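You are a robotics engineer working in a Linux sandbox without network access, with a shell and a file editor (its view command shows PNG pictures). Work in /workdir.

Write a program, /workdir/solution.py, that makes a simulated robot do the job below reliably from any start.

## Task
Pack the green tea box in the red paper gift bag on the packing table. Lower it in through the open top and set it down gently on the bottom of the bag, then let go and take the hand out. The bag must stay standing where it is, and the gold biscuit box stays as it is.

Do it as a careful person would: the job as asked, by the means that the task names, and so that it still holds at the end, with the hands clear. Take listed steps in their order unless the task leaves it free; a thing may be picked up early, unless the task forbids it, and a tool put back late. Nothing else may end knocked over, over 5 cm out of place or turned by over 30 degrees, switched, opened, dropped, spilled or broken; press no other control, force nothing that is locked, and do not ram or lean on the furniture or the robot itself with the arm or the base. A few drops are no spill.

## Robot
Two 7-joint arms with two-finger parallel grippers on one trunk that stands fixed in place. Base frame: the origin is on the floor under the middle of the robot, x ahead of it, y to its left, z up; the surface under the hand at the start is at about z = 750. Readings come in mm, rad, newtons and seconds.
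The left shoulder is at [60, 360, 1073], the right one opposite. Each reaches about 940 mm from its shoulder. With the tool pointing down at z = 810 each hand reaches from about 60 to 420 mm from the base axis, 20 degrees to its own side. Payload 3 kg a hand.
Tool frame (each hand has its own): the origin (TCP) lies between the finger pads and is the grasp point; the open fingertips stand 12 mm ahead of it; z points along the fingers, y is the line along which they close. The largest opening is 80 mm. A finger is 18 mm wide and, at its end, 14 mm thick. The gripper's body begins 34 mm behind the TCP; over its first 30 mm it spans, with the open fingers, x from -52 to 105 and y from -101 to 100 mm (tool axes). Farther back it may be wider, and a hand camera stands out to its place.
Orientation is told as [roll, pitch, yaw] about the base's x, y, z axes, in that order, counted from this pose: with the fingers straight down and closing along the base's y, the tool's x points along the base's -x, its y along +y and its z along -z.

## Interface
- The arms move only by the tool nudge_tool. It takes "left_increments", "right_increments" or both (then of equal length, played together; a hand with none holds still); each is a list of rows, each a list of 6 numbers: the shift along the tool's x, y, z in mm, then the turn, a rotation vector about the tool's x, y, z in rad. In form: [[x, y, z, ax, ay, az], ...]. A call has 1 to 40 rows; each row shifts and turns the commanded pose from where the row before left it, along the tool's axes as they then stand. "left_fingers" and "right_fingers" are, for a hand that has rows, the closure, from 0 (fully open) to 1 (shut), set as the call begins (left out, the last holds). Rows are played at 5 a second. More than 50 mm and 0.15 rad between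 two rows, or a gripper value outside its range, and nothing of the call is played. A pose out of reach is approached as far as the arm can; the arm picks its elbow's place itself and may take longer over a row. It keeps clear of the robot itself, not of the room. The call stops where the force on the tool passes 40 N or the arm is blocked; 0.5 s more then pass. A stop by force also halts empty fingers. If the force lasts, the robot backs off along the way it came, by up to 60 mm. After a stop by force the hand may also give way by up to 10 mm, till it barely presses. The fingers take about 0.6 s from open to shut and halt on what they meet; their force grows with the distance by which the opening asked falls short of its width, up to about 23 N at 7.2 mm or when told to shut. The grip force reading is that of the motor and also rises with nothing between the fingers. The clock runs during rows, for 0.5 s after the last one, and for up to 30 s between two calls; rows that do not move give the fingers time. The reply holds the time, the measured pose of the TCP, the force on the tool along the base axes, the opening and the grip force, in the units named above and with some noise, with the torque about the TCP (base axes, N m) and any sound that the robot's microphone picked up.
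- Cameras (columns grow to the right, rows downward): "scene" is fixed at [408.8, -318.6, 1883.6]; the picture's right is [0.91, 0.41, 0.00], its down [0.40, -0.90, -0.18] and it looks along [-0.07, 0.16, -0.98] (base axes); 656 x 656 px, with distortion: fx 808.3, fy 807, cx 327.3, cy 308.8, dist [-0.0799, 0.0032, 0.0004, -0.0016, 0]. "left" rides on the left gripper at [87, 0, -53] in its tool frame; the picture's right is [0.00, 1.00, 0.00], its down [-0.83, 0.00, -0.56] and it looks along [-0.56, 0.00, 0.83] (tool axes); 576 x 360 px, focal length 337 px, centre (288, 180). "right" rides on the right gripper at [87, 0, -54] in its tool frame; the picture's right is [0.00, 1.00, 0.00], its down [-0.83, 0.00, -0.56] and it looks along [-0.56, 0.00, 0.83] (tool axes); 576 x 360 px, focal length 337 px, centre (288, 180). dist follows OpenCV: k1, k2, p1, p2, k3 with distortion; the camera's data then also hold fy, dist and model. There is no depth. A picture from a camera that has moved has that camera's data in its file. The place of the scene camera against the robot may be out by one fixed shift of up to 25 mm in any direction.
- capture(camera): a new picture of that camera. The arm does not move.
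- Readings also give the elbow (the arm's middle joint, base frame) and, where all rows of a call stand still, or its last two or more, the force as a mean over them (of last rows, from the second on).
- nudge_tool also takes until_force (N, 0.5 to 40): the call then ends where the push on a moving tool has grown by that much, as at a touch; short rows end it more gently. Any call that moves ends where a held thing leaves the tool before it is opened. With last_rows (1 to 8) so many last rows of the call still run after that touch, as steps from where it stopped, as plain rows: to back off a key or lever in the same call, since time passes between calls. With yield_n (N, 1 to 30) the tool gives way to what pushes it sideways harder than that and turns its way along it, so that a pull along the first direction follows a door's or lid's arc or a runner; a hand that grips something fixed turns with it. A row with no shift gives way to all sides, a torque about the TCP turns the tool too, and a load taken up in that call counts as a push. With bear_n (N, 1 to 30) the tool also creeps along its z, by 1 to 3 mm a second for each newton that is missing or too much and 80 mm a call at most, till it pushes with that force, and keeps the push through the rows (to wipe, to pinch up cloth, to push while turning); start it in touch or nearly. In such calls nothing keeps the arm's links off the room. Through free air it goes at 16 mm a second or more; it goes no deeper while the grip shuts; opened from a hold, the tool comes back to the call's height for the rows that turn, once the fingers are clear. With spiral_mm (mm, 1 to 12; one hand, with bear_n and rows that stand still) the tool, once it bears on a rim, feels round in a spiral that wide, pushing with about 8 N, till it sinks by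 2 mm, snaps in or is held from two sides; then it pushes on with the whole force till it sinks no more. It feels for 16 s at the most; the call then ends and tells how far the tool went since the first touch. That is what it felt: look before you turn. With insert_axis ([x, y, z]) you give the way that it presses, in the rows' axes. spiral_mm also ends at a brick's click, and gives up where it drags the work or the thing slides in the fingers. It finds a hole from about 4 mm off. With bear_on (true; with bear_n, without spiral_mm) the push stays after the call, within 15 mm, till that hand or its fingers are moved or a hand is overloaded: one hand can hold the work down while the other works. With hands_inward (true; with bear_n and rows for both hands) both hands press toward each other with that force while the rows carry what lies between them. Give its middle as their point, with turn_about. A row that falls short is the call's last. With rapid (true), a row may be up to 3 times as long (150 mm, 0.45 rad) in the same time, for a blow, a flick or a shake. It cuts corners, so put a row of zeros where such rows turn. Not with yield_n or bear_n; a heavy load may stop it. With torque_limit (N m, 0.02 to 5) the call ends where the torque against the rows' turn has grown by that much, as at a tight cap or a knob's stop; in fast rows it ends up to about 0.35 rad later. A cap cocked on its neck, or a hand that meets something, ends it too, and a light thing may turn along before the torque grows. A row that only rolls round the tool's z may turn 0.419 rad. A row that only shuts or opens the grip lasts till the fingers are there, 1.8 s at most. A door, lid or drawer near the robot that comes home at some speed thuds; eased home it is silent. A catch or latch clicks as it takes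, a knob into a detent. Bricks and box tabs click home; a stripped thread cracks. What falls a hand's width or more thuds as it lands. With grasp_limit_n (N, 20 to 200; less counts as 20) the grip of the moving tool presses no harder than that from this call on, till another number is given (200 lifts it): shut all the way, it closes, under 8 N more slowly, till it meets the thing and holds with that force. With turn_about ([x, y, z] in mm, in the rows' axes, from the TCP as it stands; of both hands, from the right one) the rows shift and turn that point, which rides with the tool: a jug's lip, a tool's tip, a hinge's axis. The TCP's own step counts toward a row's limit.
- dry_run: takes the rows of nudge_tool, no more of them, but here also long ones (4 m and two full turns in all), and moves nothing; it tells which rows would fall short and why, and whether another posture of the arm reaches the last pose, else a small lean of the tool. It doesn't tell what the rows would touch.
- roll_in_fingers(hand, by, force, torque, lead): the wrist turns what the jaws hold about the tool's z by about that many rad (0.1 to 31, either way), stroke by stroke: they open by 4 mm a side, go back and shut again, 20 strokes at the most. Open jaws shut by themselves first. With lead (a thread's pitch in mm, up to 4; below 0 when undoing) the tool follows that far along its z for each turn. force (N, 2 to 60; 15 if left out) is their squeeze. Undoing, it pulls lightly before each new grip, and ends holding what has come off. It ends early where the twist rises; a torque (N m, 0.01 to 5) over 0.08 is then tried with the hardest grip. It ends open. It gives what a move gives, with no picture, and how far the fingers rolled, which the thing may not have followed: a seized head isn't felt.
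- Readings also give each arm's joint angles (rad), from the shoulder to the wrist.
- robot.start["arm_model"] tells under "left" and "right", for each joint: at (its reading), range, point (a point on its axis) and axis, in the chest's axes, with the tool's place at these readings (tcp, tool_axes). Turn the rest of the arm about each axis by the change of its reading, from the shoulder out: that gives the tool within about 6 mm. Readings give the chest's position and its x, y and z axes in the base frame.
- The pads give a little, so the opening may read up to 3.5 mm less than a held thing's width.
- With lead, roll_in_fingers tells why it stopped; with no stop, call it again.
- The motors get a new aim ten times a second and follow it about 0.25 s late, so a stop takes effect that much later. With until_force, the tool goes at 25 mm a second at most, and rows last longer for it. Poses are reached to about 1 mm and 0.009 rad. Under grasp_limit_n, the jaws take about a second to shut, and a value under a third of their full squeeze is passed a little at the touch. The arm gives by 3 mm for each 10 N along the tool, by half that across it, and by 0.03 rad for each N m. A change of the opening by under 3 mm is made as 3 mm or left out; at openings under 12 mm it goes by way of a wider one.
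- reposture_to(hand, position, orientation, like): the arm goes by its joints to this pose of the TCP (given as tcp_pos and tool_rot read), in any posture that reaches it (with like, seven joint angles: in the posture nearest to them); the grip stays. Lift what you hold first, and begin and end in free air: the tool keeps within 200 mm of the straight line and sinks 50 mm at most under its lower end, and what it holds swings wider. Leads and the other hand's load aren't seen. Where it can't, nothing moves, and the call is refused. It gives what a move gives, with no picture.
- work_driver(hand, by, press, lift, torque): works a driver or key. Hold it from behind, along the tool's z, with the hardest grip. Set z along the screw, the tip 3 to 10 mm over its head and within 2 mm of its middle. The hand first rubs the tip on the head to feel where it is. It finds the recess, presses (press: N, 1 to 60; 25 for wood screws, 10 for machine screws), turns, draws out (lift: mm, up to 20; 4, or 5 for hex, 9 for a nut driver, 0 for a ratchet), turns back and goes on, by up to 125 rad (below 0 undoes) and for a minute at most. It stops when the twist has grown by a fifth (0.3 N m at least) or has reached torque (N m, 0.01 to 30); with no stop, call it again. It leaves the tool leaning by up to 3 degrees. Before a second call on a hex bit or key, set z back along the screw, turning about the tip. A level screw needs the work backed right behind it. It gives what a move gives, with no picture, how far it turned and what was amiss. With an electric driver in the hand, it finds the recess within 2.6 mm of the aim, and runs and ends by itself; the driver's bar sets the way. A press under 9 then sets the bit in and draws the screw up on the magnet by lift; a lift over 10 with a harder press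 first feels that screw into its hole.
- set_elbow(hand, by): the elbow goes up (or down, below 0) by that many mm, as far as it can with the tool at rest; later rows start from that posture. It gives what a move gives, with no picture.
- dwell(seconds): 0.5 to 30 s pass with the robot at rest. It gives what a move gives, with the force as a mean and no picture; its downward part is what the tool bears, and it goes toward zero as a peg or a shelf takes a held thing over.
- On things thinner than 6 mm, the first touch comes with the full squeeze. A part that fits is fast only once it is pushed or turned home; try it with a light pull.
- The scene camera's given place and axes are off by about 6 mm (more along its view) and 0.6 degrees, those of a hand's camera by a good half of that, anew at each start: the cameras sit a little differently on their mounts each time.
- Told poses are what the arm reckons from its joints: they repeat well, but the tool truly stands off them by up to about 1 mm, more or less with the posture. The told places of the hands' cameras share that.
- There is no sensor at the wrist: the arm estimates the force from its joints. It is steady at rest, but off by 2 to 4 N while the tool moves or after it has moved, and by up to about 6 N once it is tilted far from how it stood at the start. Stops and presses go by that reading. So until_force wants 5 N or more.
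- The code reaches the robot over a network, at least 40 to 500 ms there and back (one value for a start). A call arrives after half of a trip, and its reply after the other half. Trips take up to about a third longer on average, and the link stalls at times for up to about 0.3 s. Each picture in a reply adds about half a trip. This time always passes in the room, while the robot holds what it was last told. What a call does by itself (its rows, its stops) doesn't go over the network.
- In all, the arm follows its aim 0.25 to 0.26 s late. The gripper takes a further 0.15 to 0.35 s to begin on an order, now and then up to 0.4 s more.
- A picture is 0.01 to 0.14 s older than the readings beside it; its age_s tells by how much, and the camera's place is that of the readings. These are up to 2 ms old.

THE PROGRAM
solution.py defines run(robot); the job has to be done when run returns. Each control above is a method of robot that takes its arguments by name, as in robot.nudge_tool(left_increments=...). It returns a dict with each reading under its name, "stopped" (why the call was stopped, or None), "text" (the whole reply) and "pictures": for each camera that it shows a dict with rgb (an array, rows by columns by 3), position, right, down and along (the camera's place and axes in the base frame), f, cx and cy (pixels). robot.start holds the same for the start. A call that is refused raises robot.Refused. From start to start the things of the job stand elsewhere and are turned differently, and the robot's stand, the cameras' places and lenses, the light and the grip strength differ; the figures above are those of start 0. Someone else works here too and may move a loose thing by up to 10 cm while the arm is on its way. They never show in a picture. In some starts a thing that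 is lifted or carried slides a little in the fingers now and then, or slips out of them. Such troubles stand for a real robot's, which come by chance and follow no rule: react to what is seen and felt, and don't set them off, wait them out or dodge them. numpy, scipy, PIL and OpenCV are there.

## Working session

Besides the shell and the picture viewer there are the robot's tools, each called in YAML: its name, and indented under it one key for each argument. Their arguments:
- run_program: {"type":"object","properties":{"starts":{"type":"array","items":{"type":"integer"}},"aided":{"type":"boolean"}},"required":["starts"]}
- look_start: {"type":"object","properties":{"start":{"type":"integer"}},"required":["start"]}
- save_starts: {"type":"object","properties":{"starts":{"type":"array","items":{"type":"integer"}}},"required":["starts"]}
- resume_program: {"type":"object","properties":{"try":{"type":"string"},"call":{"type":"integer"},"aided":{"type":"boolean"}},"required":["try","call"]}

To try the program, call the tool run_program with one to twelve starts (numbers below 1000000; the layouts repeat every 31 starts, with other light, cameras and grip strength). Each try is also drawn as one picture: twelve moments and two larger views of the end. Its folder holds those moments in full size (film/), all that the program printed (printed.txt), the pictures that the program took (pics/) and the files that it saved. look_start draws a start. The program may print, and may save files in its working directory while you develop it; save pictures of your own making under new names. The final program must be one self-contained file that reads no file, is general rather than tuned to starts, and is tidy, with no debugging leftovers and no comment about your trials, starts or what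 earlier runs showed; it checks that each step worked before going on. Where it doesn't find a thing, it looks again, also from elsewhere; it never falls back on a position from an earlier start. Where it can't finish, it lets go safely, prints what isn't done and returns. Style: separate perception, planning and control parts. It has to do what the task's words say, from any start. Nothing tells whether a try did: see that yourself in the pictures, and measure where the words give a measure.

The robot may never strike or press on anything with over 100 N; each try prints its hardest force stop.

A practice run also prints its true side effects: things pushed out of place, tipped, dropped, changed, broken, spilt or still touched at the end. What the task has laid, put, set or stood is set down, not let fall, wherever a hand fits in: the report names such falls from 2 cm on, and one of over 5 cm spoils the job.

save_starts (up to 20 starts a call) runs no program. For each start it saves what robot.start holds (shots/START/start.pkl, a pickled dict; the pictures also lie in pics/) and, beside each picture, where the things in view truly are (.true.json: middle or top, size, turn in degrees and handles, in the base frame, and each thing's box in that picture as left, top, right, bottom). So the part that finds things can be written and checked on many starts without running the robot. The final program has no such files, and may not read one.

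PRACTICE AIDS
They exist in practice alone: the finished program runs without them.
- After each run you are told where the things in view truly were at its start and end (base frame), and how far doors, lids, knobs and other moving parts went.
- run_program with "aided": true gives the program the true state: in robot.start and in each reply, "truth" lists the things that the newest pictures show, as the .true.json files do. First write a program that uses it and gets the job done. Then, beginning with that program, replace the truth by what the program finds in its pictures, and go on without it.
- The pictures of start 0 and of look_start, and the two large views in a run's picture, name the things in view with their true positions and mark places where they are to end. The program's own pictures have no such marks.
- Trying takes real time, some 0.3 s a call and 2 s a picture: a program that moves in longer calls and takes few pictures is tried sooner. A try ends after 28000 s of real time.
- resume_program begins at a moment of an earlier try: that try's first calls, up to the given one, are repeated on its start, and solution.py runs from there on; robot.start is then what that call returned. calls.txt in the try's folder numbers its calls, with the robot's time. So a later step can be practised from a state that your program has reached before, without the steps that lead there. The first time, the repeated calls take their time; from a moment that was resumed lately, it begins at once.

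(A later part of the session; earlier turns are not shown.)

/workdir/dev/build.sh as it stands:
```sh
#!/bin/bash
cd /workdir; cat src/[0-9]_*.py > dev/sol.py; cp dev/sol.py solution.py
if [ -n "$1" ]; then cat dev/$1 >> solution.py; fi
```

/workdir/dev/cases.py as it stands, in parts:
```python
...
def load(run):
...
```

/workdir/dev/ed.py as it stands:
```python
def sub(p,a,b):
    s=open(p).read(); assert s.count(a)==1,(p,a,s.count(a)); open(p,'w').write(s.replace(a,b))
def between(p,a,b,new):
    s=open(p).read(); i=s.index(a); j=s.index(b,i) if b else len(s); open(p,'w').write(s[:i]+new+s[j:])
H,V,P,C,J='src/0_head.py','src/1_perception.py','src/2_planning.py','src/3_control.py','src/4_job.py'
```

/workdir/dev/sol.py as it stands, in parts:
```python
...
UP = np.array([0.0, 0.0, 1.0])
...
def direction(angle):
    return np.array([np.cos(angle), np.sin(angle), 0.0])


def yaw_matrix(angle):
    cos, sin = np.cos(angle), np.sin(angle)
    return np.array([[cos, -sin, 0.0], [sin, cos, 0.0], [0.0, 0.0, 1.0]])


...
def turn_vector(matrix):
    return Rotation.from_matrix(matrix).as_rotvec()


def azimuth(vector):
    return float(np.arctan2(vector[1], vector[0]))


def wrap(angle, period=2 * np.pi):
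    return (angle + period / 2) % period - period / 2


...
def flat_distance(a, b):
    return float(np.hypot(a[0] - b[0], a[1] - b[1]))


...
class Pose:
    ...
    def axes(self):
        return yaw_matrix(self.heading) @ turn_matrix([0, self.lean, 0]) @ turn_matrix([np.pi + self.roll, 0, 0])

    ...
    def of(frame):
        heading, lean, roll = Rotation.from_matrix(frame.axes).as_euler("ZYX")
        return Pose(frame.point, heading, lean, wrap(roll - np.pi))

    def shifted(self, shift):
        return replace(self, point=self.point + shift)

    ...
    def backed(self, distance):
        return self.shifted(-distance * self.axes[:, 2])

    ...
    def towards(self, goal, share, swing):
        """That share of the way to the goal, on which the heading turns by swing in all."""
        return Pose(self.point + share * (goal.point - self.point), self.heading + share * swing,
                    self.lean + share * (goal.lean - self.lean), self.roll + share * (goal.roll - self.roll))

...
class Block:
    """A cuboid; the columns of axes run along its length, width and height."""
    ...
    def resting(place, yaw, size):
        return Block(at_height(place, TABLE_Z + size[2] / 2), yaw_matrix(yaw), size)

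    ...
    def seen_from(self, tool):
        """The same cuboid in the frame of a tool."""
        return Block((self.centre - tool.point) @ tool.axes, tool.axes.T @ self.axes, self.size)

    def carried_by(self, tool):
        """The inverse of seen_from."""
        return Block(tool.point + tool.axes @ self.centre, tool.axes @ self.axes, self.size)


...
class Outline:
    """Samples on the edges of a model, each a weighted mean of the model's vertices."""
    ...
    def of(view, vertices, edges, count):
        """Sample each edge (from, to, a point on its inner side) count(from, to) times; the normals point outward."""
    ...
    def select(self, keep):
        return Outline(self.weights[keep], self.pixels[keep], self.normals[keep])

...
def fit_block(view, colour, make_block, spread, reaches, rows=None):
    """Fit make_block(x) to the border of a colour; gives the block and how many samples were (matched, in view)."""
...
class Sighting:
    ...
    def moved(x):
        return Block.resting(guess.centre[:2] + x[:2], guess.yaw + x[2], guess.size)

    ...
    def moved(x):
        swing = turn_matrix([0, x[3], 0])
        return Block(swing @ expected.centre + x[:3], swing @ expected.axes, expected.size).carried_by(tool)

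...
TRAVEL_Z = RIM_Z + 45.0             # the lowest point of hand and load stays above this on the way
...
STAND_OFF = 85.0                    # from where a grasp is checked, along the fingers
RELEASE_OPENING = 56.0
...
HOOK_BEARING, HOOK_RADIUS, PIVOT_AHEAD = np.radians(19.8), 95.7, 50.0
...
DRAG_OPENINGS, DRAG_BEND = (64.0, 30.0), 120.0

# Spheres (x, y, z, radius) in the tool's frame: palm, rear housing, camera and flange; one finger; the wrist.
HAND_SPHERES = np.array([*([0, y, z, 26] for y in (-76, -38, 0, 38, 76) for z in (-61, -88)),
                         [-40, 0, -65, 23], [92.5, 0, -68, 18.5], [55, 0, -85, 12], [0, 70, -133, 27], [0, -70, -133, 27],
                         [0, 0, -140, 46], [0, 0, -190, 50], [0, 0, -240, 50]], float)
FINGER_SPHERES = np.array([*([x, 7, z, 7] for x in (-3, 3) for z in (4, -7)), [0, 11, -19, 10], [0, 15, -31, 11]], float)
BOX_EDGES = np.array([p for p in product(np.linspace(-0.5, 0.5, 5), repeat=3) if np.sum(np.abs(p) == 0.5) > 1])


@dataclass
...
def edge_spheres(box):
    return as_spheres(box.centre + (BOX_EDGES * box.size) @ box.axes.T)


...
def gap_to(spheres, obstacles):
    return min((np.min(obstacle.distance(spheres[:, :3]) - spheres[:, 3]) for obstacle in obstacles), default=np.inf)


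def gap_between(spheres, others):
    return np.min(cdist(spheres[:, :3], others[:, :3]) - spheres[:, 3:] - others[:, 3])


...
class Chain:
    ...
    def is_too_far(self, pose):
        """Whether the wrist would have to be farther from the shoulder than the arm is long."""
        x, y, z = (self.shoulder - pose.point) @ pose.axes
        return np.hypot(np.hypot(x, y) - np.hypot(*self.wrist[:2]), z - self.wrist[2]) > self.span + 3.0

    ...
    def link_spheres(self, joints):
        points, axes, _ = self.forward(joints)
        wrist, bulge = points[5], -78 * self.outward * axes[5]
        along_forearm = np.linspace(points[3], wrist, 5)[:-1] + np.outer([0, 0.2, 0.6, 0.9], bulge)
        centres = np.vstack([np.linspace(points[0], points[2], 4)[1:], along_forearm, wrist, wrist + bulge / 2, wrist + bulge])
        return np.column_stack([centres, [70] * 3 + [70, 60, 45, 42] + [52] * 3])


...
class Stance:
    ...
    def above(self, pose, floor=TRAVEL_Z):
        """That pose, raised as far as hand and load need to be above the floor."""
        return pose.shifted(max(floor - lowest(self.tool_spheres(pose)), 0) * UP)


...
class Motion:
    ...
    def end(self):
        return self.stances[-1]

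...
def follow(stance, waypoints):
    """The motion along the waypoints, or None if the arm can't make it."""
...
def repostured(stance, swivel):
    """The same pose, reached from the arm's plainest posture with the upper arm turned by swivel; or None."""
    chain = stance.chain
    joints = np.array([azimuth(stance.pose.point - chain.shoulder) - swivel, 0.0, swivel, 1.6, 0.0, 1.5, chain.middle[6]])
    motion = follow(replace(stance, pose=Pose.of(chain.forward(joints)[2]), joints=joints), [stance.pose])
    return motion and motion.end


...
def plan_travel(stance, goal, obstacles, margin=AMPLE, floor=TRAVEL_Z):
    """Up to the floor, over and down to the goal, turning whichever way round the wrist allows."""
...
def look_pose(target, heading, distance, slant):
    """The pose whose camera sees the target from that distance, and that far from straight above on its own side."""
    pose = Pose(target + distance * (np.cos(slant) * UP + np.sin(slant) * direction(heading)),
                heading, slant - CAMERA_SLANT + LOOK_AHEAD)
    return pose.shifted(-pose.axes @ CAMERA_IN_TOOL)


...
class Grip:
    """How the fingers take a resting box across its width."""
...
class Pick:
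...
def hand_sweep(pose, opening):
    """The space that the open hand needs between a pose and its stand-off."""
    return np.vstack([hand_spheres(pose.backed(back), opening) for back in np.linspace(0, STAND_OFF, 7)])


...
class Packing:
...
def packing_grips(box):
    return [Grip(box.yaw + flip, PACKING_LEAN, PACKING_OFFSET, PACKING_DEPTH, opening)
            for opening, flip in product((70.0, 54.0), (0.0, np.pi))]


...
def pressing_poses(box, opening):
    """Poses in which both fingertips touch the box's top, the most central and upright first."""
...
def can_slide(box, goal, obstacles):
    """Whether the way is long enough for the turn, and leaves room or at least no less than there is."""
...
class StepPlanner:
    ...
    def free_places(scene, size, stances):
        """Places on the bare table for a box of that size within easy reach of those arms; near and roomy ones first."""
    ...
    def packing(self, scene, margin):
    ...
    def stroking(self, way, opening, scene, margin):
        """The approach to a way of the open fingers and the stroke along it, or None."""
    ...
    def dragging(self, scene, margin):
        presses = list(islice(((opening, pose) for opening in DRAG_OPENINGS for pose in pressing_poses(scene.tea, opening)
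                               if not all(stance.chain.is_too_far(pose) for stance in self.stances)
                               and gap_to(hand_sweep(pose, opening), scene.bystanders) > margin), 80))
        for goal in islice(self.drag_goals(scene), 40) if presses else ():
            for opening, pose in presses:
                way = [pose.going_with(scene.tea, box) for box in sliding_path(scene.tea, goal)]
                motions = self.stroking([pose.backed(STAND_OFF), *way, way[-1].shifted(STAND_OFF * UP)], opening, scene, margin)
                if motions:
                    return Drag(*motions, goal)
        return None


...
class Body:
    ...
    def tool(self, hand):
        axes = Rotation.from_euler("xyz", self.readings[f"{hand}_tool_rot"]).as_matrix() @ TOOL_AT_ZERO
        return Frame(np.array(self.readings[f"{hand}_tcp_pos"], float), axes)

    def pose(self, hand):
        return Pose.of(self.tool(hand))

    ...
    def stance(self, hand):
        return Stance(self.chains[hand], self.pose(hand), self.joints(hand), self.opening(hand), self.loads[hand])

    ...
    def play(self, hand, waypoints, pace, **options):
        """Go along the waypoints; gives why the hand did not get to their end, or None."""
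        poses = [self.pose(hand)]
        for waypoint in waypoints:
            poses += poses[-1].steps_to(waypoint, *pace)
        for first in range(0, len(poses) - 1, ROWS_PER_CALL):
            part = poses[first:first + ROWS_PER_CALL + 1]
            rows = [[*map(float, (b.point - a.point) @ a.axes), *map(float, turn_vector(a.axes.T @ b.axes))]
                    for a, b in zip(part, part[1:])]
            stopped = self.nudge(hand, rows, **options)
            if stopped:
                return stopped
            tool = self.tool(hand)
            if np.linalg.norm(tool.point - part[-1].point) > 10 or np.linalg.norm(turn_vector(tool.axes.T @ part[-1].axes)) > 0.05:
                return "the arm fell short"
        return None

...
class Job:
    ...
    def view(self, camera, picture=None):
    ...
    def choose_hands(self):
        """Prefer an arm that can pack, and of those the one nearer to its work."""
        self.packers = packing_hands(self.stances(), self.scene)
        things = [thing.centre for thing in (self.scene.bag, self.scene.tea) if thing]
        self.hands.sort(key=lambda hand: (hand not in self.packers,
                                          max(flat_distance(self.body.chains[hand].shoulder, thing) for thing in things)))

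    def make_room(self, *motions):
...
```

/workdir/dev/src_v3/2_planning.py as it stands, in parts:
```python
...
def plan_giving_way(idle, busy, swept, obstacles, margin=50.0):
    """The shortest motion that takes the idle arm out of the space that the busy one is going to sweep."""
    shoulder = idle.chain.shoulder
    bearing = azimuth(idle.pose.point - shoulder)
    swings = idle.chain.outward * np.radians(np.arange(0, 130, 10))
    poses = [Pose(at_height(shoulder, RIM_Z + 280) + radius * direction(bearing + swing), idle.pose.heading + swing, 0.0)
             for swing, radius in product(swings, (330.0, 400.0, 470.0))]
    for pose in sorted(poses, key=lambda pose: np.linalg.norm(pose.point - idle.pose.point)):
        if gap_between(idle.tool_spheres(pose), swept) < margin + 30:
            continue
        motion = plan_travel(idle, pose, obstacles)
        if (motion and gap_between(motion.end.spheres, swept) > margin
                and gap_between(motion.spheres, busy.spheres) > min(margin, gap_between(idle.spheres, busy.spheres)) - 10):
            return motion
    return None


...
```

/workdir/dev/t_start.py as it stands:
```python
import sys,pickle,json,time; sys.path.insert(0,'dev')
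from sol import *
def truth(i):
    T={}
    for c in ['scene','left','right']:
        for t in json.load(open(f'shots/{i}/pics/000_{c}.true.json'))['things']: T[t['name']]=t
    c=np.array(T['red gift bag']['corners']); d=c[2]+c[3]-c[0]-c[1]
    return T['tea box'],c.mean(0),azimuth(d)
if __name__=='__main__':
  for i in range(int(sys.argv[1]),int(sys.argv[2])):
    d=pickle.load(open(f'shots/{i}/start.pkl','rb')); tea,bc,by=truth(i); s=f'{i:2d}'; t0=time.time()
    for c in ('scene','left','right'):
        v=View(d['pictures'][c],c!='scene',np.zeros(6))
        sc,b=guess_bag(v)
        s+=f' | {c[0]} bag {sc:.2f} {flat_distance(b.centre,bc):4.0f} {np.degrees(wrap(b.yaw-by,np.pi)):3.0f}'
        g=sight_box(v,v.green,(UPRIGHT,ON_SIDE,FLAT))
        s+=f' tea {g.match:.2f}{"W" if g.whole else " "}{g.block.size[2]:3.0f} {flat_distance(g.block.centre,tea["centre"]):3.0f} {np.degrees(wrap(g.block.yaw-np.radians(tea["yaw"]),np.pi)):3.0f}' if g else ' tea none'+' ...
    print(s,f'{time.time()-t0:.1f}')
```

```bash
cd /workdir; awk 'length>120{print FILENAME":"FNR": "$0}' src/*.py
```

```text
src/0_head.py:115:         return replace(self, point=moved.centre + yaw_matrix(turn) @ (self.point - box.centre), heading=self.heading + turn)
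src/1_perception.py:132:         refined = offsets[best] + np.clip(0.25 * (after - before) / np.maximum(2 * peak - before - after, 1e-6), -0.5, 0.5)
src/1_perception.py:133:         return Outline(self.weights, self.pixels + refined[:, None] * self.normals, self.normals).select(peak > least_step)
src/1_perception.py:146:     scaled = least_squares(lambda x: np.concatenate([residuals(x * spread), x]), start / spread, method="lm", max_nfev=400)
src/1_perception.py:192:     return Outline.of(view, corners, edges, lambda a, b: int(np.clip(np.linalg.norm(pixels[a] - pixels[b]) / 3, 1, 120)))
src/1_perception.py:282:     block, matched, in_view = fit_block(view, view.green, moved, (10.0, 3.0, 10.0, 0.2), (90, 60, 40, 20, 10, 6), view.height)
src/1_perception.py:362:     """Whatever may lie round the tea box: it fills the space, as high as small things get, that no picture sees through."""
src/1_perception.py:374:             free = cv2.morphologyEx(cv2.morphologyEx(free, cv2.MORPH_CLOSE, np.ones((3, 3))), cv2.MORPH_OPEN, np.ones((5, 5)))
src/2_planning.py:40:                          [-40, 0, -65, 23], [92.5, 0, -68, 18.5], [55, 0, -85, 12], [0, 70, -133, 27], [0, -70, -133, 27],
src/2_planning.py:42: FINGER_SPHERES = np.array([*([x, 7, z, 7] for x in (-3, 3) for z in (4, -7)), [0, 11, -19, 10], [0, 15, -31, 11]], float)
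src/2_planning.py:115:         self.span, self.wrist = np.linalg.norm(points[5] - self.shoulder), (points[5] - stretched.point) @ stretched.axes
src/2_planning.py:139:             error = np.concatenate([(pose.point - tool.point) / length, cv2.Rodrigues(pose.axes @ tool.axes.T)[0][:, 0]])
src/2_planning.py:150:         centres = np.vstack([np.linspace(points[0], points[2], 4)[1:], along_forearm, wrist, wrist + bulge / 2, wrist + bulge])
src/2_planning.py:231:     joints = np.array([azimuth(stance.pose.point - chain.shoulder) - swivel, 0.0, swivel, 1.6, 0.0, 1.5, chain.middle[6]])
src/2_planning.py:247:         over = [start.towards(end, share, swing).shifted(np.sin(np.pi * share) * detour * inward) for share in np.linspace(0, 1, 7)]
src/2_planning.py:274:     motions = (follow(stance, [pose, stance.above(pose)]) for pose in (stance.pose.shifted(d + 60 * UP) for d in drifts))
src/2_planning.py:290:             motion = plan_travel(stance, stance.above(look_pose(target, heading, distance, slant), TRAVEL_Z + 30), obstacles)
src/2_planning.py:310:             if motion and gap_between(motion.end.spheres, swept) > margin and gap_between(motion.spheres, busy.spheres) > needed:
src/2_planning.py:358:     return Pick(grip, approach, descent, replace(descent.end, opening=scene.tea.size[1], load=scene.tea.seen_from(pose)))
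src/2_planning.py:376:     return Block.resting(box.centre, azimuth(box.axes[:, length]), tuple(box.size[axis] for axis in (length, width, upward)))
src/2_planning.py:381:     return gap_to(np.vstack([hand_sweep(resting, RELEASE_OPENING), edge_spheres(load.carried_by(resting))]), obstacles) > margin
src/2_planning.py:426:                 packings.append(Packing(entry, carry, descent, gap_between(stance.chain.link_spheres(descent.end.joints), rim)))
src/2_planning.py:429:     return max((packing for packing in packings if packing.rim_gap > -10.0), key=lambda packing: packing.rim_gap, default=None)
src/2_planning.py:479:     holds = sorted(product((0, -20, 20, -35, 35, -50), (0, 18, -18, 35, -35)), key=lambda hold: abs(hold[0]) + abs(hold[1]))
src/2_planning.py:486:     return [(Grip(box.yaw + flip, np.radians(lean), -np.sign(lean) * 45.0, 22.0, opening), np.radians(lean - np.sign(lean) * 90))
src/2_planning.py:495:         hook = pivot + (ahead - HOOK_RADIUS * np.cos(bearing)) * direction(outward) + (higher + HOOK_RADIUS * np.sin(bearing)) * UP
src/2_planning.py:549:         """Places on the bare table for a box of that size within easy reach of those arms; near and roomy ones first."""
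src/2_planning.py:553:         cost = np.linalg.norm(places - scene.tea.centre, axis=1) + np.interp(room, (0.0, 60.0, 130.0), (270.0, 90.0, 0.0))
src/2_planning.py:559:             grips = sorted(packing_grips(scene.tea), key=lambda grip: (-grip.opening, abs(wrap(grip.heading - stance.pose.heading))))
src/2_planning.py:577:         for place, swing in product(self.free_places(scene, size, self.packing_stances)[:60], np.radians([0, 45, -45, 90, -90])):
src/2_planning.py:604:         stances = [replace(stance, opening=opening) for stance in self.stances if not any(map(stance.chain.is_too_far, way))]
src/2_planning.py:630:         """Where the box could slide to: best to where it can be taken on, else to one slide short of that, else to more room."""
src/2_planning.py:632:         for place, turn in product(self.free_places(scene, box.size, self.stances)[:150], np.radians([0, 30, -30, 60, -60, 89])):
src/2_planning.py:641:         yield from islice((goal for goal in direct if any(can_slide(goal, target, obstacles) for target in targets)), 20)
src/2_planning.py:646:         presses = list(islice(((opening, pose) for opening in DRAG_OPENINGS for pose in pressing_poses(scene.tea, opening)
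src/2_planning.py:652:                 motions = self.stroking([pose.backed(STAND_OFF), *way, way[-1].shifted(STAND_OFF * UP)], opening, scene, margin)
src/3_control.py:76:                                    position=self.readings[f"{hand}_tcp_pos"], orientation=self.readings[f"{hand}_tool_rot"])
src/3_control.py:93:             if np.linalg.norm(tool.point - part[-1].point) > 10 or np.linalg.norm(turn_vector(tool.axes.T @ part[-1].axes)) > 0.05:
src/4_job.py:10: TEA_LOOKS = ((0, 0, 400, 0.85), (0, 0, 400, 0.85), (60, 0, 450, 0.85), (-60, 0, 450, 0.8), (0, 60, 450, 0.7), (0, 0, 370, 0.7))
src/4_job.py:145:                                           max(flat_distance(self.body.chains[hand].shoulder, thing) for thing in things)))
```

```bash
cd /workdir; cat > dev/e_wrap.py <<'E'
import sys; sys.path.insert(0,'dev')
from ed import *
sub(H,"""        return replace(self, point=moved.centre + yaw_matrix(turn) @ (self.point - box.centre), heading=self.heading + turn)
""","""        point = moved.centre + yaw_matrix(turn) @ (self.point - box.centre)
        return replace(self, point=point, heading=self.heading + turn)
""")
sub(V,"""        refined = offsets[best] + np.clip(0.25 * (after - before) / np.maximum(2 * peak - before - after, 1e-6), -0.5, 0.5)
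        return Outline(self.weights, self.pixels + refined[:, None] * self.normals, self.normals).select(peak > least_step)
""","""        fraction = np.clip(0.25 * (after - before) / np.maximum(2 * peak - before - after, 1e-6), -0.5, 0.5)
        pixels = self.pixels + (offsets[best] + fraction)[:, None] * self.normals
        return Outline(self.weights, pixels, self.normals).select(peak > least_step)
""")
sub(V,"""    scaled = least_squares(lambda x: np.concatenate([residuals(x * spread), x]), start / spread, method="lm", max_nfev=400)
    return scaled.x * spread
""","""    def with_prior(scaled):
        return np.concatenate([residuals(scaled * spread), scaled])

    return least_squares(with_prior, start / spread, method="lm", max_nfev=400).x * spread
""")
sub(V,"""    return Outline.of(view, corners, edges, lambda a, b: int(np.clip(np.linalg.norm(pixels[a] - pixels[b]) / 3, 1, 120)))
""","""    counts = np.clip(cdist(pixels, pixels) / 3, 1, 120).astype(int)
    return Outline.of(view, corners, edges, lambda a, b: counts[a, b])
""")
sub(V,"""    block, matched, in_view = fit_block(view, view.green, moved, (10.0, 3.0, 10.0, 0.2), (90, 60, 40, 20, 10, 6), view.height)
""","""    spread, reaches = (10.0, 3.0, 10.0, 0.2), (90, 60, 40, 20, 10, 6)
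    block, matched, in_view = fit_block(view, view.green, moved, spread, reaches, view.height)
""")
sub(V,'''    """Whatever may lie round the tea box: it fills the space, as high as small things get, that no picture sees through."""
''','''    """What may lie round the tea box: the space, as high as small things get, that no picture sees through."""
''')
sub(V,"""            free = cv2.morphologyEx(cv2.morphologyEx(free, cv2.MORPH_CLOSE, np.ones((3, 3))), cv2.MORPH_OPEN, np.ones((5, 5)))
""","""            free = cv2.morphologyEx(free, cv2.MORPH_CLOSE, np.ones((3, 3)))
            free = cv2.morphologyEx(free, cv2.MORPH_OPEN, np.ones((5, 5)))
""")
between(P,"HAND_SPHERES = ","BOX_EDGES","""HAND_SPHERES = np.array([*([0, y, z, 26] for y in (-76, -38, 0, 38, 76) for z in (-61, -88)),
                         [-40, 0, -65, 23], [92.5, 0, -68, 18.5], [55, 0, -85, 12],
                         [0, 70, -133, 27], [0, -70, -133, 27],
                         [0, 0, -140, 46], [0, 0, -190, 50], [0, 0, -240, 50]], float)
FINGER_SPHERES = np.array([*([x, 7, z, 7] for x in (-3, 3) for z in (4, -7)),
                           [0, 11, -19, 10], [0, 15, -31, 11]], float)
""")
sub(P,"# Spheres (x, y, z, radius) in the tool's frame: palm, rear housing, camera and flange; one finger; the wrist.","# Spheres (x, y, z, radius) in the tool's frame: palm, rear housing, camera, flange and wrist; then one finger.")
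sub(P,"""        self.span, self.wrist = np.linalg.norm(points[5] - self.shoulder), (points[5] - stretched.point) @ stretched.axes
""","""        self.span = np.linalg.norm(points[5] - self.shoulder)
        self.wrist = (points[5] - stretched.point) @ stretched.axes
""")
sub(P,"""            error = np.concatenate([(pose.point - tool.point) / length, cv2.Rodrigues(pose.axes @ tool.axes.T)[0][:, 0]])
""","""            turn = cv2.Rodrigues(pose.axes @ tool.axes.T)[0][:, 0]
            error = np.concatenate([(pose.point - tool.point) / length, turn])
""")
sub(P,"""        along_forearm = np.linspace(points[3], wrist, 5)[:-1] + np.outer([0, 0.2, 0.6, 0.9], bulge)
        centres = np.vstack([np.linspace(points[0], points[2], 4)[1:], along_forearm, wrist, wrist + bulge / 2, wrist + bulge])
""","""        upper_arm = np.linspace(points[0], points[2], 4)[1:]
        forearm = np.linspace(points[3], wrist, 5)[:-1] + np.outer([0, 0.2, 0.6, 0.9], bulge)
        centres = np.vstack([upper_arm, forearm, wrist, wrist + bulge / 2, wrist + bulge])
""")
sub(P,"""    chain = stance.chain
    joints = np.array([azimuth(stance.pose.point - chain.shoulder) - swivel, 0.0, swivel, 1.6, 0.0, 1.5, chain.middle[6]])
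""","""    chain = stance.chain
    bearing = azimuth(stance.pose.point - chain.shoulder)
    joints = np.array([bearing - swivel, 0.0, swivel, 1.6, 0.0, 1.5, chain.middle[6]])
""")
sub(P,"""        over = [start.towards(end, share, swing).shifted(np.sin(np.pi * share) * detour * inward) for share in np.linspace(0, 1, 7)]
""","""        over = [start.towards(end, share, swing).shifted(np.sin(np.pi * share) * detour * inward)
                for share in np.linspace(0, 1, 7)]
""")
sub(P,"""    motions = (follow(stance, [pose, stance.above(pose)]) for pose in (stance.pose.shifted(d + 60 * UP) for d in drifts))
""","""    raised = (stance.pose.shifted(drift + 60 * UP) for drift in drifts)
    motions = (follow(stance, [pose, stance.above(pose)]) for pose in raised)
""")
sub(P,"""            motion = plan_travel(stance, stance.above(look_pose(target, heading, distance, slant), TRAVEL_Z + 30), obstacles)
""","""            goal = stance.above(look_pose(target, heading, distance, slant), TRAVEL_Z + 30)
            motion = plan_travel(stance, goal, obstacles)
""")
sub(P,"""            if motion and gap_between(motion.end.spheres, swept) > margin and gap_between(motion.spheres, busy.spheres) > needed:
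""","""            if (motion and gap_between(motion.end.spheres, swept) > margin
                    and gap_between(motion.spheres, busy.spheres) > needed):
""")
sub(P,"""    return Pick(grip, approach, descent, replace(descent.end, opening=scene.tea.size[1], load=scene.tea.seen_from(pose)))
""","""    loaded = replace(descent.end, opening=scene.tea.size[1], load=scene.tea.seen_from(pose))
    return Pick(grip, approach, descent, loaded)
""")
sub(P,"""    return Block.resting(box.centre, azimuth(box.axes[:, length]), tuple(box.size[axis] for axis in (length, width, upward)))
""","""    size = tuple(box.size[axis] for axis in (length, width, upward))
    return Block.resting(box.centre, azimuth(box.axes[:, length]), size)
""")
sub(P,"""    return gap_to(np.vstack([hand_sweep(resting, RELEASE_OPENING), edge_spheres(load.carried_by(resting))]), obstacles) > margin
""","""    spheres = np.vstack([hand_sweep(resting, RELEASE_OPENING), edge_spheres(load.carried_by(resting))])
    return gap_to(spheres, obstacles) > margin
""")
sub(P,"""                packings.append(Packing(entry, carry, descent, gap_between(stance.chain.link_spheres(descent.end.joints), rim)))
""","""                rim_gap = gap_between(stance.chain.link_spheres(descent.end.joints), rim)
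                packings.append(Packing(entry, carry, descent, rim_gap))
""")
sub(P,"""    return max((packing for packing in packings if packing.rim_gap > -10.0), key=lambda packing: packing.rim_gap, default=None)
""","""    usable = [packing for packing in packings if packing.rim_gap > -10.0]
    return max(usable, key=lambda packing: packing.rim_gap, default=None)
""")
sub(P,"""    holds = sorted(product((0, -20, 20, -35, 35, -50), (0, 18, -18, 35, -35)), key=lambda hold: abs(hold[0]) + abs(hold[1]))
""","""    leans, offsets = (0, -20, 20, -35, 35, -50), (0, 18, -18, 35, -35)
    holds = sorted(product(leans, offsets), key=lambda hold: abs(hold[0]) + abs(hold[1]))
""")
sub(P,"""    return [(Grip(box.yaw + flip, np.radians(lean), -np.sign(lean) * 45.0, 22.0, opening), np.radians(lean - np.sign(lean) * 90))
            for opening, lean, flip in product((70.0, 56.0), (-45, -55, -35, 35), (0.0, np.pi))]
""","""    return [(Grip(box.yaw + flip, lean, -np.sign(lean) * 45.0, 22.0, opening), lean - np.sign(lean) * np.pi / 2)
            for opening, lean, flip in product((70.0, 56.0), np.radians([-45, -55, -35, 35]), (0.0, np.pi))]
""")
sub(P,"""        hook = pivot + (ahead - HOOK_RADIUS * np.cos(bearing)) * direction(outward) + (higher + HOOK_RADIUS * np.sin(bearing)) * UP
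""","""        hook = (pivot + (ahead - HOOK_RADIUS * np.cos(bearing)) * direction(outward)
                + (higher + HOOK_RADIUS * np.sin(bearing)) * UP)
""")
sub(P,'''        """Places on the bare table for a box of that size within easy reach of those arms; near and roomy ones first."""
''','''        """Bare places for a box of that size within easy reach of those arms; near and roomy ones first."""
''')
sub(P,"""        cost = np.linalg.norm(places - scene.tea.centre, axis=1) + np.interp(room, (0.0, 60.0, 130.0), (270.0, 90.0, 0.0))
""","""        crowding = np.interp(room, (0.0, 60.0, 130.0), (270.0, 90.0, 0.0))
        cost = np.linalg.norm(places - scene.tea.centre, axis=1) + crowding
""")
sub(P,"""            grips = sorted(packing_grips(scene.tea), key=lambda grip: (-grip.opening, abs(wrap(grip.heading - stance.pose.heading))))
""","""            grips = sorted(packing_grips(scene.tea),
                           key=lambda grip: (-grip.opening, abs(wrap(grip.heading - stance.pose.heading))))
""")
sub(P,"""        for place, swing in product(self.free_places(scene, size, self.packing_stances)[:60], np.radians([0, 45, -45, 90, -90])):
""","""        places = self.free_places(scene, size, self.packing_stances)[:60]
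        for place, swing in product(places, np.radians([0, 45, -45, 90, -90])):
""")
sub(P,"""        stances = [replace(stance, opening=opening) for stance in self.stances if not any(map(stance.chain.is_too_far, way))]
""","""        stances = [replace(stance, opening=opening) for stance in self.stances
                   if not any(map(stance.chain.is_too_far, way))]
""")
sub(P,'''        """Where the box could slide to: best to where it can be taken on, else to one slide short of that, else to more room."""
''','''        """Where the box could slide: to where it can be taken on, else one slide short of that, else to more room."""
''')
sub(P,"""        for place, turn in product(self.free_places(scene, box.size, self.stances)[:150], np.radians([0, 30, -30, 60, -60, 89])):
""","""        places = self.free_places(scene, box.size, self.stances)[:150]
        for place, turn in product(places, np.radians([0, 30, -30, 60, -60, 89])):
""")
sub(P,"""        yield from islice((goal for goal in direct if any(can_slide(goal, target, obstacles) for target in targets)), 20)
""","""        stopovers = (goal for goal in direct if any(can_slide(goal, target, obstacles) for target in targets))
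        yield from islice(stopovers, 20)
""")
between(P,"        presses = list(islice(((opening, pose)","        for goal in islice(self.drag_goals","""        presses = ((opening, pose) for opening in DRAG_OPENINGS for pose in pressing_poses(scene.tea, opening)
                   if not all(stance.chain.is_too_far(pose) for stance in self.stances)
                   and gap_to(hand_sweep(pose, opening), scene.bystanders) > margin)
        presses = list(islice(presses, 80))
""")
sub(P,"""                motions = self.stroking([pose.backed(STAND_OFF), *way, way[-1].shifted(STAND_OFF * UP)], opening, scene, margin)
""","""                way = [pose.backed(STAND_OFF), *way, way[-1].shifted(STAND_OFF * UP)]
                motions = self.stroking(way, opening, scene, margin)
""")
sub(C,"""                                   position=self.readings[f"{hand}_tcp_pos"], orientation=self.readings[f"{hand}_tool_rot"])
""","""                                   position=self.readings[f"{hand}_tcp_pos"],
                                   orientation=self.readings[f"{hand}_tool_rot"])
""")
sub(C,"""            tool = self.tool(hand)
            if np.linalg.norm(tool.point - part[-1].point) > 10 or np.linalg.norm(turn_vector(tool.axes.T @ part[-1].axes)) > 0.05:
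""","""            tool, aim = self.tool(hand), part[-1]
            if np.linalg.norm(tool.point - aim.point) > 10 or np.linalg.norm(turn_vector(tool.axes.T @ aim.axes)) > 0.05:
""")
sub(J,"""TEA_LOOKS = ((0, 0, 400, 0.85), (0, 0, 400, 0.85), (60, 0, 450, 0.85), (-60, 0, 450, 0.8), (0, 60, 450, 0.7), (0, 0, 370, 0.7))
""","""TEA_LOOKS = ((0, 0, 400, 0.85), (0, 0, 400, 0.85), (60, 0, 450, 0.85), (-60, 0, 450, 0.8), (0, 60, 450, 0.7),
             (0, 0, 370, 0.7))
""")
sub(J,"""        self.hands.sort(key=lambda hand: (hand not in self.packers,
                                          max(flat_distance(self.body.chains[hand].shoulder, thing) for thing in things)))
""","""        farthest = {hand: max(flat_distance(chain.shoulder, thing) for thing in things)
                    for hand, chain in self.body.chains.items()}
        self.hands.sort(key=lambda hand: (hand not in self.packers, farthest[hand]))
""")
E
python3 dev/e_wrap.py; awk 'length>120{print FILENAME":"FNR": "$0}' src/*.py; cat dev/many.sh; sed -n 1,200p dev/fake.py
```

```text
src/3_control.py:94:             if np.linalg.norm(tool.point - aim.point) > 10 or np.linalg.norm(turn_vector(tool.axes.T @ aim.axes)) > 0.05:
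#!/bin/bash
# many.sh "seed size" ... : all layouts for each, two at a time; results in /tmp/many_*.txt
cd /workdir; export OMP_NUM_THREADS=1 OPENBLAS_NUM_THREADS=1
[ "$1" = n ] && { shift; python3 dev/fake.py 0-31 | cut -c1-200; }
printf '%s\n' "$@" | xargs -P 2 -I{} bash -c 'timeout 1500 python3 dev/fake.py 0-31 {} > "/tmp/many_$(echo {} | tr -d " ").txt" 2>&1'
for a in "$@"; do f="/tmp/many_$(echo $a | tr -d ' ').txt"; echo "== $a: $(grep -c 'OK [0-9]*s' $f) OK"; grep 'Setback\|Not done\|Error\| [0-9][0-9][0-9]s$' $f | cut -c1-420; done
"""Kinematic stand-in for the robot: perception replaced by truth."""
import sys,pickle,json,time,os; sys.path.insert(0,'dev')
import sol
from sol import *
from t_start import truth
np.set_printoptions(suppress=True,linewidth=200,precision=0)
def layout(i):
    f=f'dev/lay_{i}.pkl'
    if not os.path.exists(f):
        d=pickle.load(open(f'shots/{i}/start.pkl','rb')); tea,bc,by=truth(i); S=[]
        for c in ('scene','left','right'):
            v=View(d['pictures'][c],c!='scene',np.zeros(6)); S.append(sight_box(v,v.gold,(UPRIGHT,)))
        gold=best_box(S,0.4)
        known={2:(650,-203),3:(738,230),4:(730,-70),5:(559,230),6:(784,-70),7:(528,330),8:(547,-20),9:(650,-55),10:(650,400),11:(584,-120),12:(539,-70)}
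        if i in known: gold=Block.resting(known[i],np.pi/2,UPRIGHT)
        if direction(by+np.pi/2)@bc<0: by+=np.pi
        d=dict(d,pictures={})
        pickle.dump((d,bc,by,tea['centre'],np.radians(tea['yaw']),gold.centre,gold.yaw),open(f,'wb'))
    d,bc,by,tc,ty,gc,gy=pickle.load(open(f,'rb'))
    return d,Scene(Bag(at_height(bc,RIM_Z),by),Block.resting(tc,ty,UPRIGHT),Block.resting(gc,gy,UPRIGHT))
for _i in range(40): layout(_i)
class World: pass
W=World()
class FakeView:
    def __init__(s,*a): s.green='g'; s.gold='o'
    def mounted(s,m): return s
class FakeClutter(Clutter):
    def __init__(s,views,tea):
        g=level_grid(s.CELL,TABLE_Z); p=g.reshape(-1,3); q=(p-W.origin)@W.axes; s.corner,s.rooms=g[0,0,:2],[]
        for lv in s.LEVELS[:-1]-TABLE_Z:
            bare=(q[:,0]>-300)&(q[:,0]<520)&(q[:,1]<790)&(q[:,1]>-490)&(np.linalg.norm(p-tea.centre,axis=1)<480)
            for b in W.others:
                if b.size[2]+15>lv: bare&=b.distance(p+UP)>6
            bare&=(W.bag.block.distance(p+UP)>5)&(W.gold.distance(p+UP)>15)
            bare|=tea.distance(p)<20
            s.rooms.append(s.CELL*cv2.distanceTransform(bare.reshape(g.shape[:2]).astype(np.uint8),cv2.DIST_L2,5))
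sol.View=FakeView; sol.Clutter=FakeClutter; sol.fit_mount=lambda *a:np.zeros(6)
sol.guess_bag=lambda v:(1.0,W.bag); sol.fit_rim=lambda *a:RimFit(W.bag,1,1000,200)
sol.sight_box=lambda v,c,s:Sighting(W.tea if c=='g' else W.gold,1.0,True)
sol.refit_box=lambda *a:Sighting(W.tea,1.0,True); sol.sight_held_box=lambda v,t,e:e
class Robot:
    class Refused(Exception): pass
    def __init__(s,d):
        s.start=dict(d,pictures={'scene':{1:1}}); s.r=dict(d); s.b=Body(s); s.held=None; s.rows=0; s.heldrows=0
    def capture(s,camera): return {'pictures':{camera:{1:1}}}
    def reposture_to(s,hand,like,position,orientation):
        OUT.append(f"rep{np.abs(np.array(like)-s.r[hand+'_joint angles']).max():.1f}"); s.r=dict(s.r,stopped=None); s.r[hand+'_joint angles']=like; return s.r
    def nudge_tool(s,**k):
        h='left' if 'left_increments' in k else 'right'; s.b.readings=s.r; T=s.b.tool(h); q=s.b.joints(h); ch=copy(s.b.chains[h]); ch.low=ch.low-0.1; ch.high=ch.high+0.1
        r=dict(s.r,stopped=None)
        if h+'_fingers' in k:
            w=80*(1-k[h+'_fingers'])
            if w<1: w=44; s.held=(h,W.tea.seen_from(T))
            elif s.held and s.held[0]==h: W.tea=as_resting(s.held[1].carried_by(T)); s.held=None
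            r[h+'_gripper_width']=w
        for row in k[h+'_increments']:
            N=Frame(T.point+T.axes@row[:3],T.axes@turn_matrix(row[3:])); q2=ch.track(q,N)
            if q2 is None or np.any((q2<ch.low)|(q2>ch.high)): print('   short'); break
            T,q=N,q2; s.rows+=1
            if s.held and s.held[0]==h:
                z=s.held[1].carried_by(T).corners[:,2].min()
                if z<TABLE_Z+1 and k.get('until_force'): r['stopped']='touch'; break
        if k.get('until_force')==TOUCH_FORCE and not s.held: r['stopped']='touch'
        r[h+'_tcp_pos']=T.point; r[h+'_tool_rot']=Rotation.from_matrix(T.axes@TOOL_AT_ZERO).as_euler('xyz'); r[h+'_joint angles']=q
        s.r=r; return r
def show(b): return f"{b.centre[:2]} y{np.degrees(wrap(b.yaw,np.pi)):.0f} h{b.size[2]:.0f}"
class J(Job):
    def choose_step(s):
        t=time.time(); st=super().choose_step(); t=time.time()-t
        if isinstance(st,(Tip,Drag)): OUT.append(f"{type(st).__name__} {st.stroke.hand[0]} g{gap_to(st.stroke.spheres,s.scene.bystanders):.0f} {t:.0f}s"+(f" ln{np.degrees(st.stroke.end.pose.lean):.0f} {show(st.after)}" if isinstance(st,Drag) else ''))
        else:
            g=st.pick.grip; o=f"{type(st).__name__} {st.pick.approach.hand[0]} ln{np.degrees(g.lean):.0f} o{g.offset:.0f} w{g.opening:.0f} g{gap_to(st.pick.descent.spheres,s.scene.bystanders):.0f} {t:.0f}s"
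            OUT.append(o)
        return st
    def tip(s,st): super().tip(st); W.tea=st.after
    def drag(s,st): super().drag(st); W.tea=st.after
    def travel(s,m,*then,pace=None):
        if m.start.load and pace: OUT.append(f"(up{max(x.load.carried_by(x.pose).corners[:,2].min() for x in m.stances)-750:.0f} d{flat_distance(m.start.pose.point,m.end.pose.point):.0f})")
        super().travel(m,*then,pace=pace)
OUT=[]; sol.MOST_SETBACKS_IN_A_ROW=int(os.environ.get("SB",2))
def run_case(i,seed=None,size=None):
    d,sc=layout(i%31); d=dict(layout(i)[0]); W.bag,W.tea,W.gold=sc.bag,sc.tea,sc.gold
    W.axes=yaw_matrix(np.round((sc.bag.yaw+np.pi/2)/(np.pi/4))*np.pi/4); W.origin=at_height(sc.bag.centre,TABLE_Z)-(50 if i%31 in (8,24) else 0)*W.axes[:,0]
    W.others=[Block.resting(W.origin+W.axes@[x,y,0],azimuth(W.axes[:,0])+a,sz) for x,y,a,sz in ((5,615,0,(45,45,78)),(-30,485,1.5,(140,16,16)),(30,730,0,(140,110,20)),(170,715,0,(80,130,2)))]
    if seed is not None:
        rng=np.random.default_rng(seed*100+i)
        while True:
            base=sc.tea.centre+(size!=UPRIGHT)*max(rng.uniform(-0.7,0.9),0)*(sc.bag.point(0,-60,0)-sc.tea.centre)
            r=rng.uniform(20,100 if size==UPRIGHT else 160); t=Block.resting(base+r*direction(rng.uniform(0,7)),rng.uniform(0,7),size)
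            if gap_to(edge_spheres(t),[W.bag.block,W.gold,*W.others])>0 and -300<((t.corners-W.origin)@W.axes)[:,0].min(): W.tea=t; break
    OUT.clear(); first=show(W.tea); sol.print=lambda *a:OUT.append(str(a[0])); t=time.time()
    J(Robot(d)).run()
    print(f"{i:2d} {first}:",' | '.join(OUT).replace('The tea box is packed in the bag.','OK'),f'{time.time()-t:.0f}s',flush=True)
if __name__=='__main__':
    a=sys.argv[1:]; ids=[int(x) for x in a[0].split(',')] if ',' in a[0] else range(*map(int,a[0].split('-')))
    for i in ids:
        run_case(i,*((int(a[1]),{'u':UPRIGHT,'s':ON_SIDE,'f':FLAT}[a[2]]) if len(a)>1 else ()))
```

```bash
cd /workdir; python3 - <<'E'
import sys; sys.path.insert(0,'dev')
from ed import *
sub(C,"""            if np.linalg.norm(tool.point - aim.point) > 10 or np.linalg.norm(turn_vector(tool.axes.T @ aim.axes)) > 0.05:
""","""            shift, turn = aim.point - tool.point, turn_vector(tool.axes.T @ aim.axes)
            if np.linalg.norm(shift) > 10 or np.linalg.norm(turn) > 0.05:
""")
E
export OMP_NUM_THREADS=1 OPENBLAS_NUM_THREADS=1
cat dev/src_v7/[0-9]_*.py > dev/sol.py
(python3 dev/fake.py 0-31 > /tmp/old_n.txt 2>&1 &  python3 dev/fake.py 0-12 3 f > /tmp/old_f.txt 2>&1; wait)
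bash dev/build.sh
(python3 dev/fake.py 0-31 > /tmp/new_n.txt 2>&1 &  python3 dev/fake.py 0-12 3 f > /tmp/new_f.txt 2>&1; wait)
for k in n f; do diff <(sed -E 's/ [0-9]+s//g' /tmp/old_$k.txt) <(sed -E 's/ [0-9]+s//g' /tmp/new_$k.txt) && echo same $k; grep -c OK /tmp/new_$k.txt; done; awk 'length>120' solution.py; grep -n -B3 -A3 '^# =====' solution.py | sed -n 1,80p
```

```text
same n
31
same f
10
20-from scipy.spatial.distance import cdist
21-from scipy.spatial.transform import Rotation
22-
23:# ======================================================================================================
24-# Shapes
25:# ======================================================================================================
26-
27-HANDS = ("left", "right")
28-UP = np.array([0.0, 0.0, 1.0])
--
193-    return flat_distance(thing.centre, other.centre) + radius * abs(wrap(thing.yaw - other.yaw, np.pi))
194-
195-
196:# ======================================================================================================
197-# Perception
198:# ======================================================================================================
199-
200-MOUNT_SPREAD = np.array([2.0, 2.0, 4.0, 0.002, 0.002, 0.004])   # how far a camera may sit off its told place
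201-FINGER_LINE = 0.22        # a hand camera sees its own fingers below this many focal lengths under the centre
--
583-                       for room, top in zip(self.rooms, self.LEVELS[1:])], axis=0)
584-
585-
586:# ======================================================================================================
587-# Planning
588:# ======================================================================================================
589-
590-FULL_OPENING = 80.0
591-CAMERA_IN_TOOL = np.array([87.0, 0.0, -54.0])
--
1272-    yield from (pose for pose, _ in islice(endings, 20))
1273-
1274-
1275:# ======================================================================================================
1276-# Control
1277:# ======================================================================================================
1278-
1279-ROWS_PER_CALL = 40
1280-TOOL_AT_ZERO = np.diag([-1.0, 1.0, -1.0])
--
1406-        raise Setback(f"the box did not come to stand ({stopped})")
1407-
1408-
1409:# ======================================================================================================
1410-# The job
1411:# ======================================================================================================
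1412-
1413-MOST_ROUNDS, MOST_SETBACKS_IN_A_ROW = 60, 6
1414-SEARCH_PLACES = [np.array([x, y, TABLE_Z]) for x in (500.0, 800.0) for y in (0.0, 350.0, -350.0, 650.0)]
```

run_program:
  starts: [146,147,148,149,150,151,152,153,154,155,156,157]

```text
start 146: the program ran to its end; ended at 79 s after 25 calls; force stops 0; side effects: none; picture: runs/045_start146/film.png
truly, at the start (base frame, mm): tea box middle [632.0, 4.0, 815.0], turned 43.0 degrees; red gift bag middle [501.0, -350.0, 883.0]; red cord middle [437.0, -346.0, 1009.0]
truly, at the end (base frame, mm): tea box middle [493.0, -296.0, 816.0], turned 172.0 degrees; red gift bag middle [501.0, -350.0, 883.0]; red cord middle [437.0, -347.0, 1009.0]
The tea box is packed in the bag.

start 147: the program ran to its end; ended at 85 s after 25 calls; force stops 0; side effects: none; picture: runs/045_start147/film.png
truly, at the start (base frame, mm): tea box middle [591.0, 124.0, 815.0], turned -92.0 degrees; red gift bag middle [501.0, -350.0, 883.0]; red cord middle [437.0, -346.0, 1009.0]; red cord middle [582.0, -355.0, 928.0]
truly, at the end (base frame, mm): tea box middle [495.0, -296.0, 816.0], turned -8.0 degrees; red gift bag middle [501.0, -350.0, 883.0]; red cord middle [437.0, -346.0, 1009.0]; red cord middle [582.0, -355.0, 928.0]
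The tea box is packed in the bag.

start 148: the program ran to its end; ended at 215 s after 81 calls; force stops 0; side effects: none; picture: runs/045_start148/film.png
truly, at the start (base frame, mm): tea box middle [515.0, 140.0, 815.0], turned -113.0 degrees; red gift bag middle [551.0, -100.0, 883.0]; red cord middle [487.0, -96.0, 1009.0]; red cord middle [632.0, -105.0, 928.0]
truly, at the end (base frame, mm): tea box middle [540.0, -40.0, 816.0], turned 172.0 degrees; red gift bag middle [551.0, -100.0, 883.0]; red cord middle [487.0, -96.0, 1009.0]; red cord middle [632.0, -105.0, 928.0]
Setback: the box slipped out of the fingers.
Setback: the box slipped out of the fingers.
The tea box is packed in the bag.

start 149: the program ran to its end; ended at 88 s after 27 calls; force stops 0; side effects: none; picture: runs/045_start149/film.png
truly, at the start (base frame, mm): tea box middle [356.0, 330.0, 815.0], turned -90.0 degrees; red gift bag middle [501.0, 50.0, 883.0]; red cord middle [437.0, 54.0, 1009.0]
truly, at the end (base frame, mm): tea box middle [485.0, 0.0, 816.0], turned 2.0 degrees; red gift bag middle [502.0, 49.0, 883.0]; red cord middle [438.0, 54.0, 1010.0]
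The tea box is packed in the bag.

start 150: the program ran to its end; ended at 80 s after 25 calls; force stops 0; side effects: none; picture: runs/045_start150/film.png
truly, at the start (base frame, mm): tea box middle [331.0, -70.0, 815.0], turned -90.0 degrees; red gift bag middle [501.0, -350.0, 883.0]; red cord middle [437.0, -346.0, 1009.0]
truly, at the end (base frame, mm): tea box middle [492.0, -295.0, 816.0], turned -13.0 degrees; red gift bag middle [502.0, -350.0, 883.0]; red cord middle [437.0, -346.0, 1009.0]
The tea box is packed in the bag.

start 151: the program ran to its end; ended at 128 s after 45 calls; force stops 0; side effects: none; picture: runs/045_start151/film.png
truly, at the start (base frame, mm): tea box middle [314.0, -120.0, 815.0], turned -90.0 degrees; red gift bag middle [501.0, -400.0, 883.0]; red cord middle [437.0, -396.0, 1009.0]
truly, at the end (base frame, mm): tea box middle [494.0, -346.0, 816.0], turned 172.0 degrees; red gift bag middle [502.0, -400.0, 883.0]; red cord middle [438.0, -396.0, 1009.0]
Setback: the box slipped out of the fingers.
The tea box is packed in the bag.

start 152: the program ran to its end; ended at 575 s after 207 calls; force stops 1, the hardest at 40 N; side effects: none; picture: runs/045_start152/film.png
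truly, at the start (base frame, mm): tea box middle [538.0, 642.0, 815.0], turned -83.0 degrees; red gift bag middle [501.0, 250.0, 883.0]; red cord middle [437.0, 254.0, 1009.0]
truly, at the end (base frame, mm): tea box middle [484.0, 178.0, 816.0], turned -1.0 degrees; red gift bag middle [503.0, 229.0, 883.0]; red cord middle [438.0, 237.0, 1009.0]
Setback: the box slipped out of the fingers.
Setback: the box slipped out of the fingers.
Setback: the box slipped out of the fingers.
The tea box is packed in the bag.

start 153: the program ran to its end; ended at 586 s after 226 calls; force stops 1, the hardest at 40 N; side effects: none; picture: runs/045_start153/film.png
truly, at the start (base frame, mm): tea box middle [593.0, -32.0, 815.0], turned 65.0 degrees; red gift bag middle [501.0, -350.0, 883.0]; red cord middle [437.0, -346.0, 1009.0]; red cord middle [582.0, -355.0, 928.0]
truly, at the end (base frame, mm): tea box middle [491.0, -292.0, 816.0], turned 171.0 degrees; red gift bag middle [501.0, -350.0, 883.0]; red cord middle [437.0, -346.0, 1009.0]; red cord middle [582.0, -355.0, 928.0]
Setback: the box slipped out of the fingers.
Setback: the box slipped out of the fingers.
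Setback: the box slipped out of the fingers.
Setback: the box slipped out of the fingers.
Setback: the box slipped out of the fingers.
Setback: the box slipped out of the fingers.
Setback: the box slipped out of the fingers.
The tea box is packed in the bag.

start 154: the program ran to its end; ended at 150 s after 57 calls; force stops 0; side effects: none; picture: runs/045_start154/film.png
truly, at the start (base frame, mm): tea box middle [524.0, -60.0, 815.0], turned -26.0 degrees; red gift bag middle [501.0, -350.0, 883.0]; red cord middle [437.0, -346.0, 1009.0]
truly, at the end (base frame, mm): tea box middle [485.0, -400.0, 816.0], turned -179.0 degrees; red gift bag middle [501.0, -350.0, 883.0]; red cord middle [437.0, -345.0, 1009.0]
Setback: the box slipped out of the fingers.
The tea box is packed in the bag.

start 155: the program ran to its end; ended at 81 s after 26 calls; force stops 0; side effects: none; picture: runs/045_start155/film.png
truly, at the start (base frame, mm): tea box middle [333.0, -70.0, 815.0], turned -90.0 degrees; red gift bag middle [501.0, -350.0, 883.0]; red cord middle [437.0, -346.0, 1009.0]
truly, at the end (base frame, mm): tea box middle [491.0, -293.0, 816.0], turned -8.0 degrees; red gift bag middle [501.0, -350.0, 883.0]; red cord middle [437.0, -346.0, 1009.0]
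The tea box is packed in the bag.

start 156: the program ran to its end; ended at 88 s after 24 calls; force stops 0; side effects: none; picture: runs/045_start156/film.png
truly, at the start (base frame, mm): tea box middle [813.0, 361.0, 815.0], turned -135.0 degrees; red gift bag middle [743.0, 35.0, 883.0]; red cord middle [701.0, 83.0, 1009.0]
truly, at the end (base frame, mm): tea box middle [693.0, 9.0, 816.0], turned -43.0 degrees; red gift bag middle [744.0, 34.0, 883.0]; red cord middle [701.0, 82.0, 1009.0]
The tea box is packed in the bag.

start 157: the program ran to its end; ended at 113 s after 45 calls; force stops 0; side effects: none; picture: runs/045_start157/film.png
truly, at the start (base frame, mm): tea box middle [479.0, -167.0, 815.0], turned -75.0 degrees; red gift bag middle [501.0, -400.0, 883.0]; red cord middle [437.0, -396.0, 1009.0]; red cord middle [582.0, -405.0, 928.0]
truly, at the end (base frame, mm): tea box middle [489.0, -347.0, 816.0], turned -8.0 degrees; red gift bag middle [502.0, -400.0, 883.0]; red cord middle [437.0, -396.0, 1009.0]; red cord middle [583.0, -405.0, 928.0]
The tea box is packed in the bag.
```

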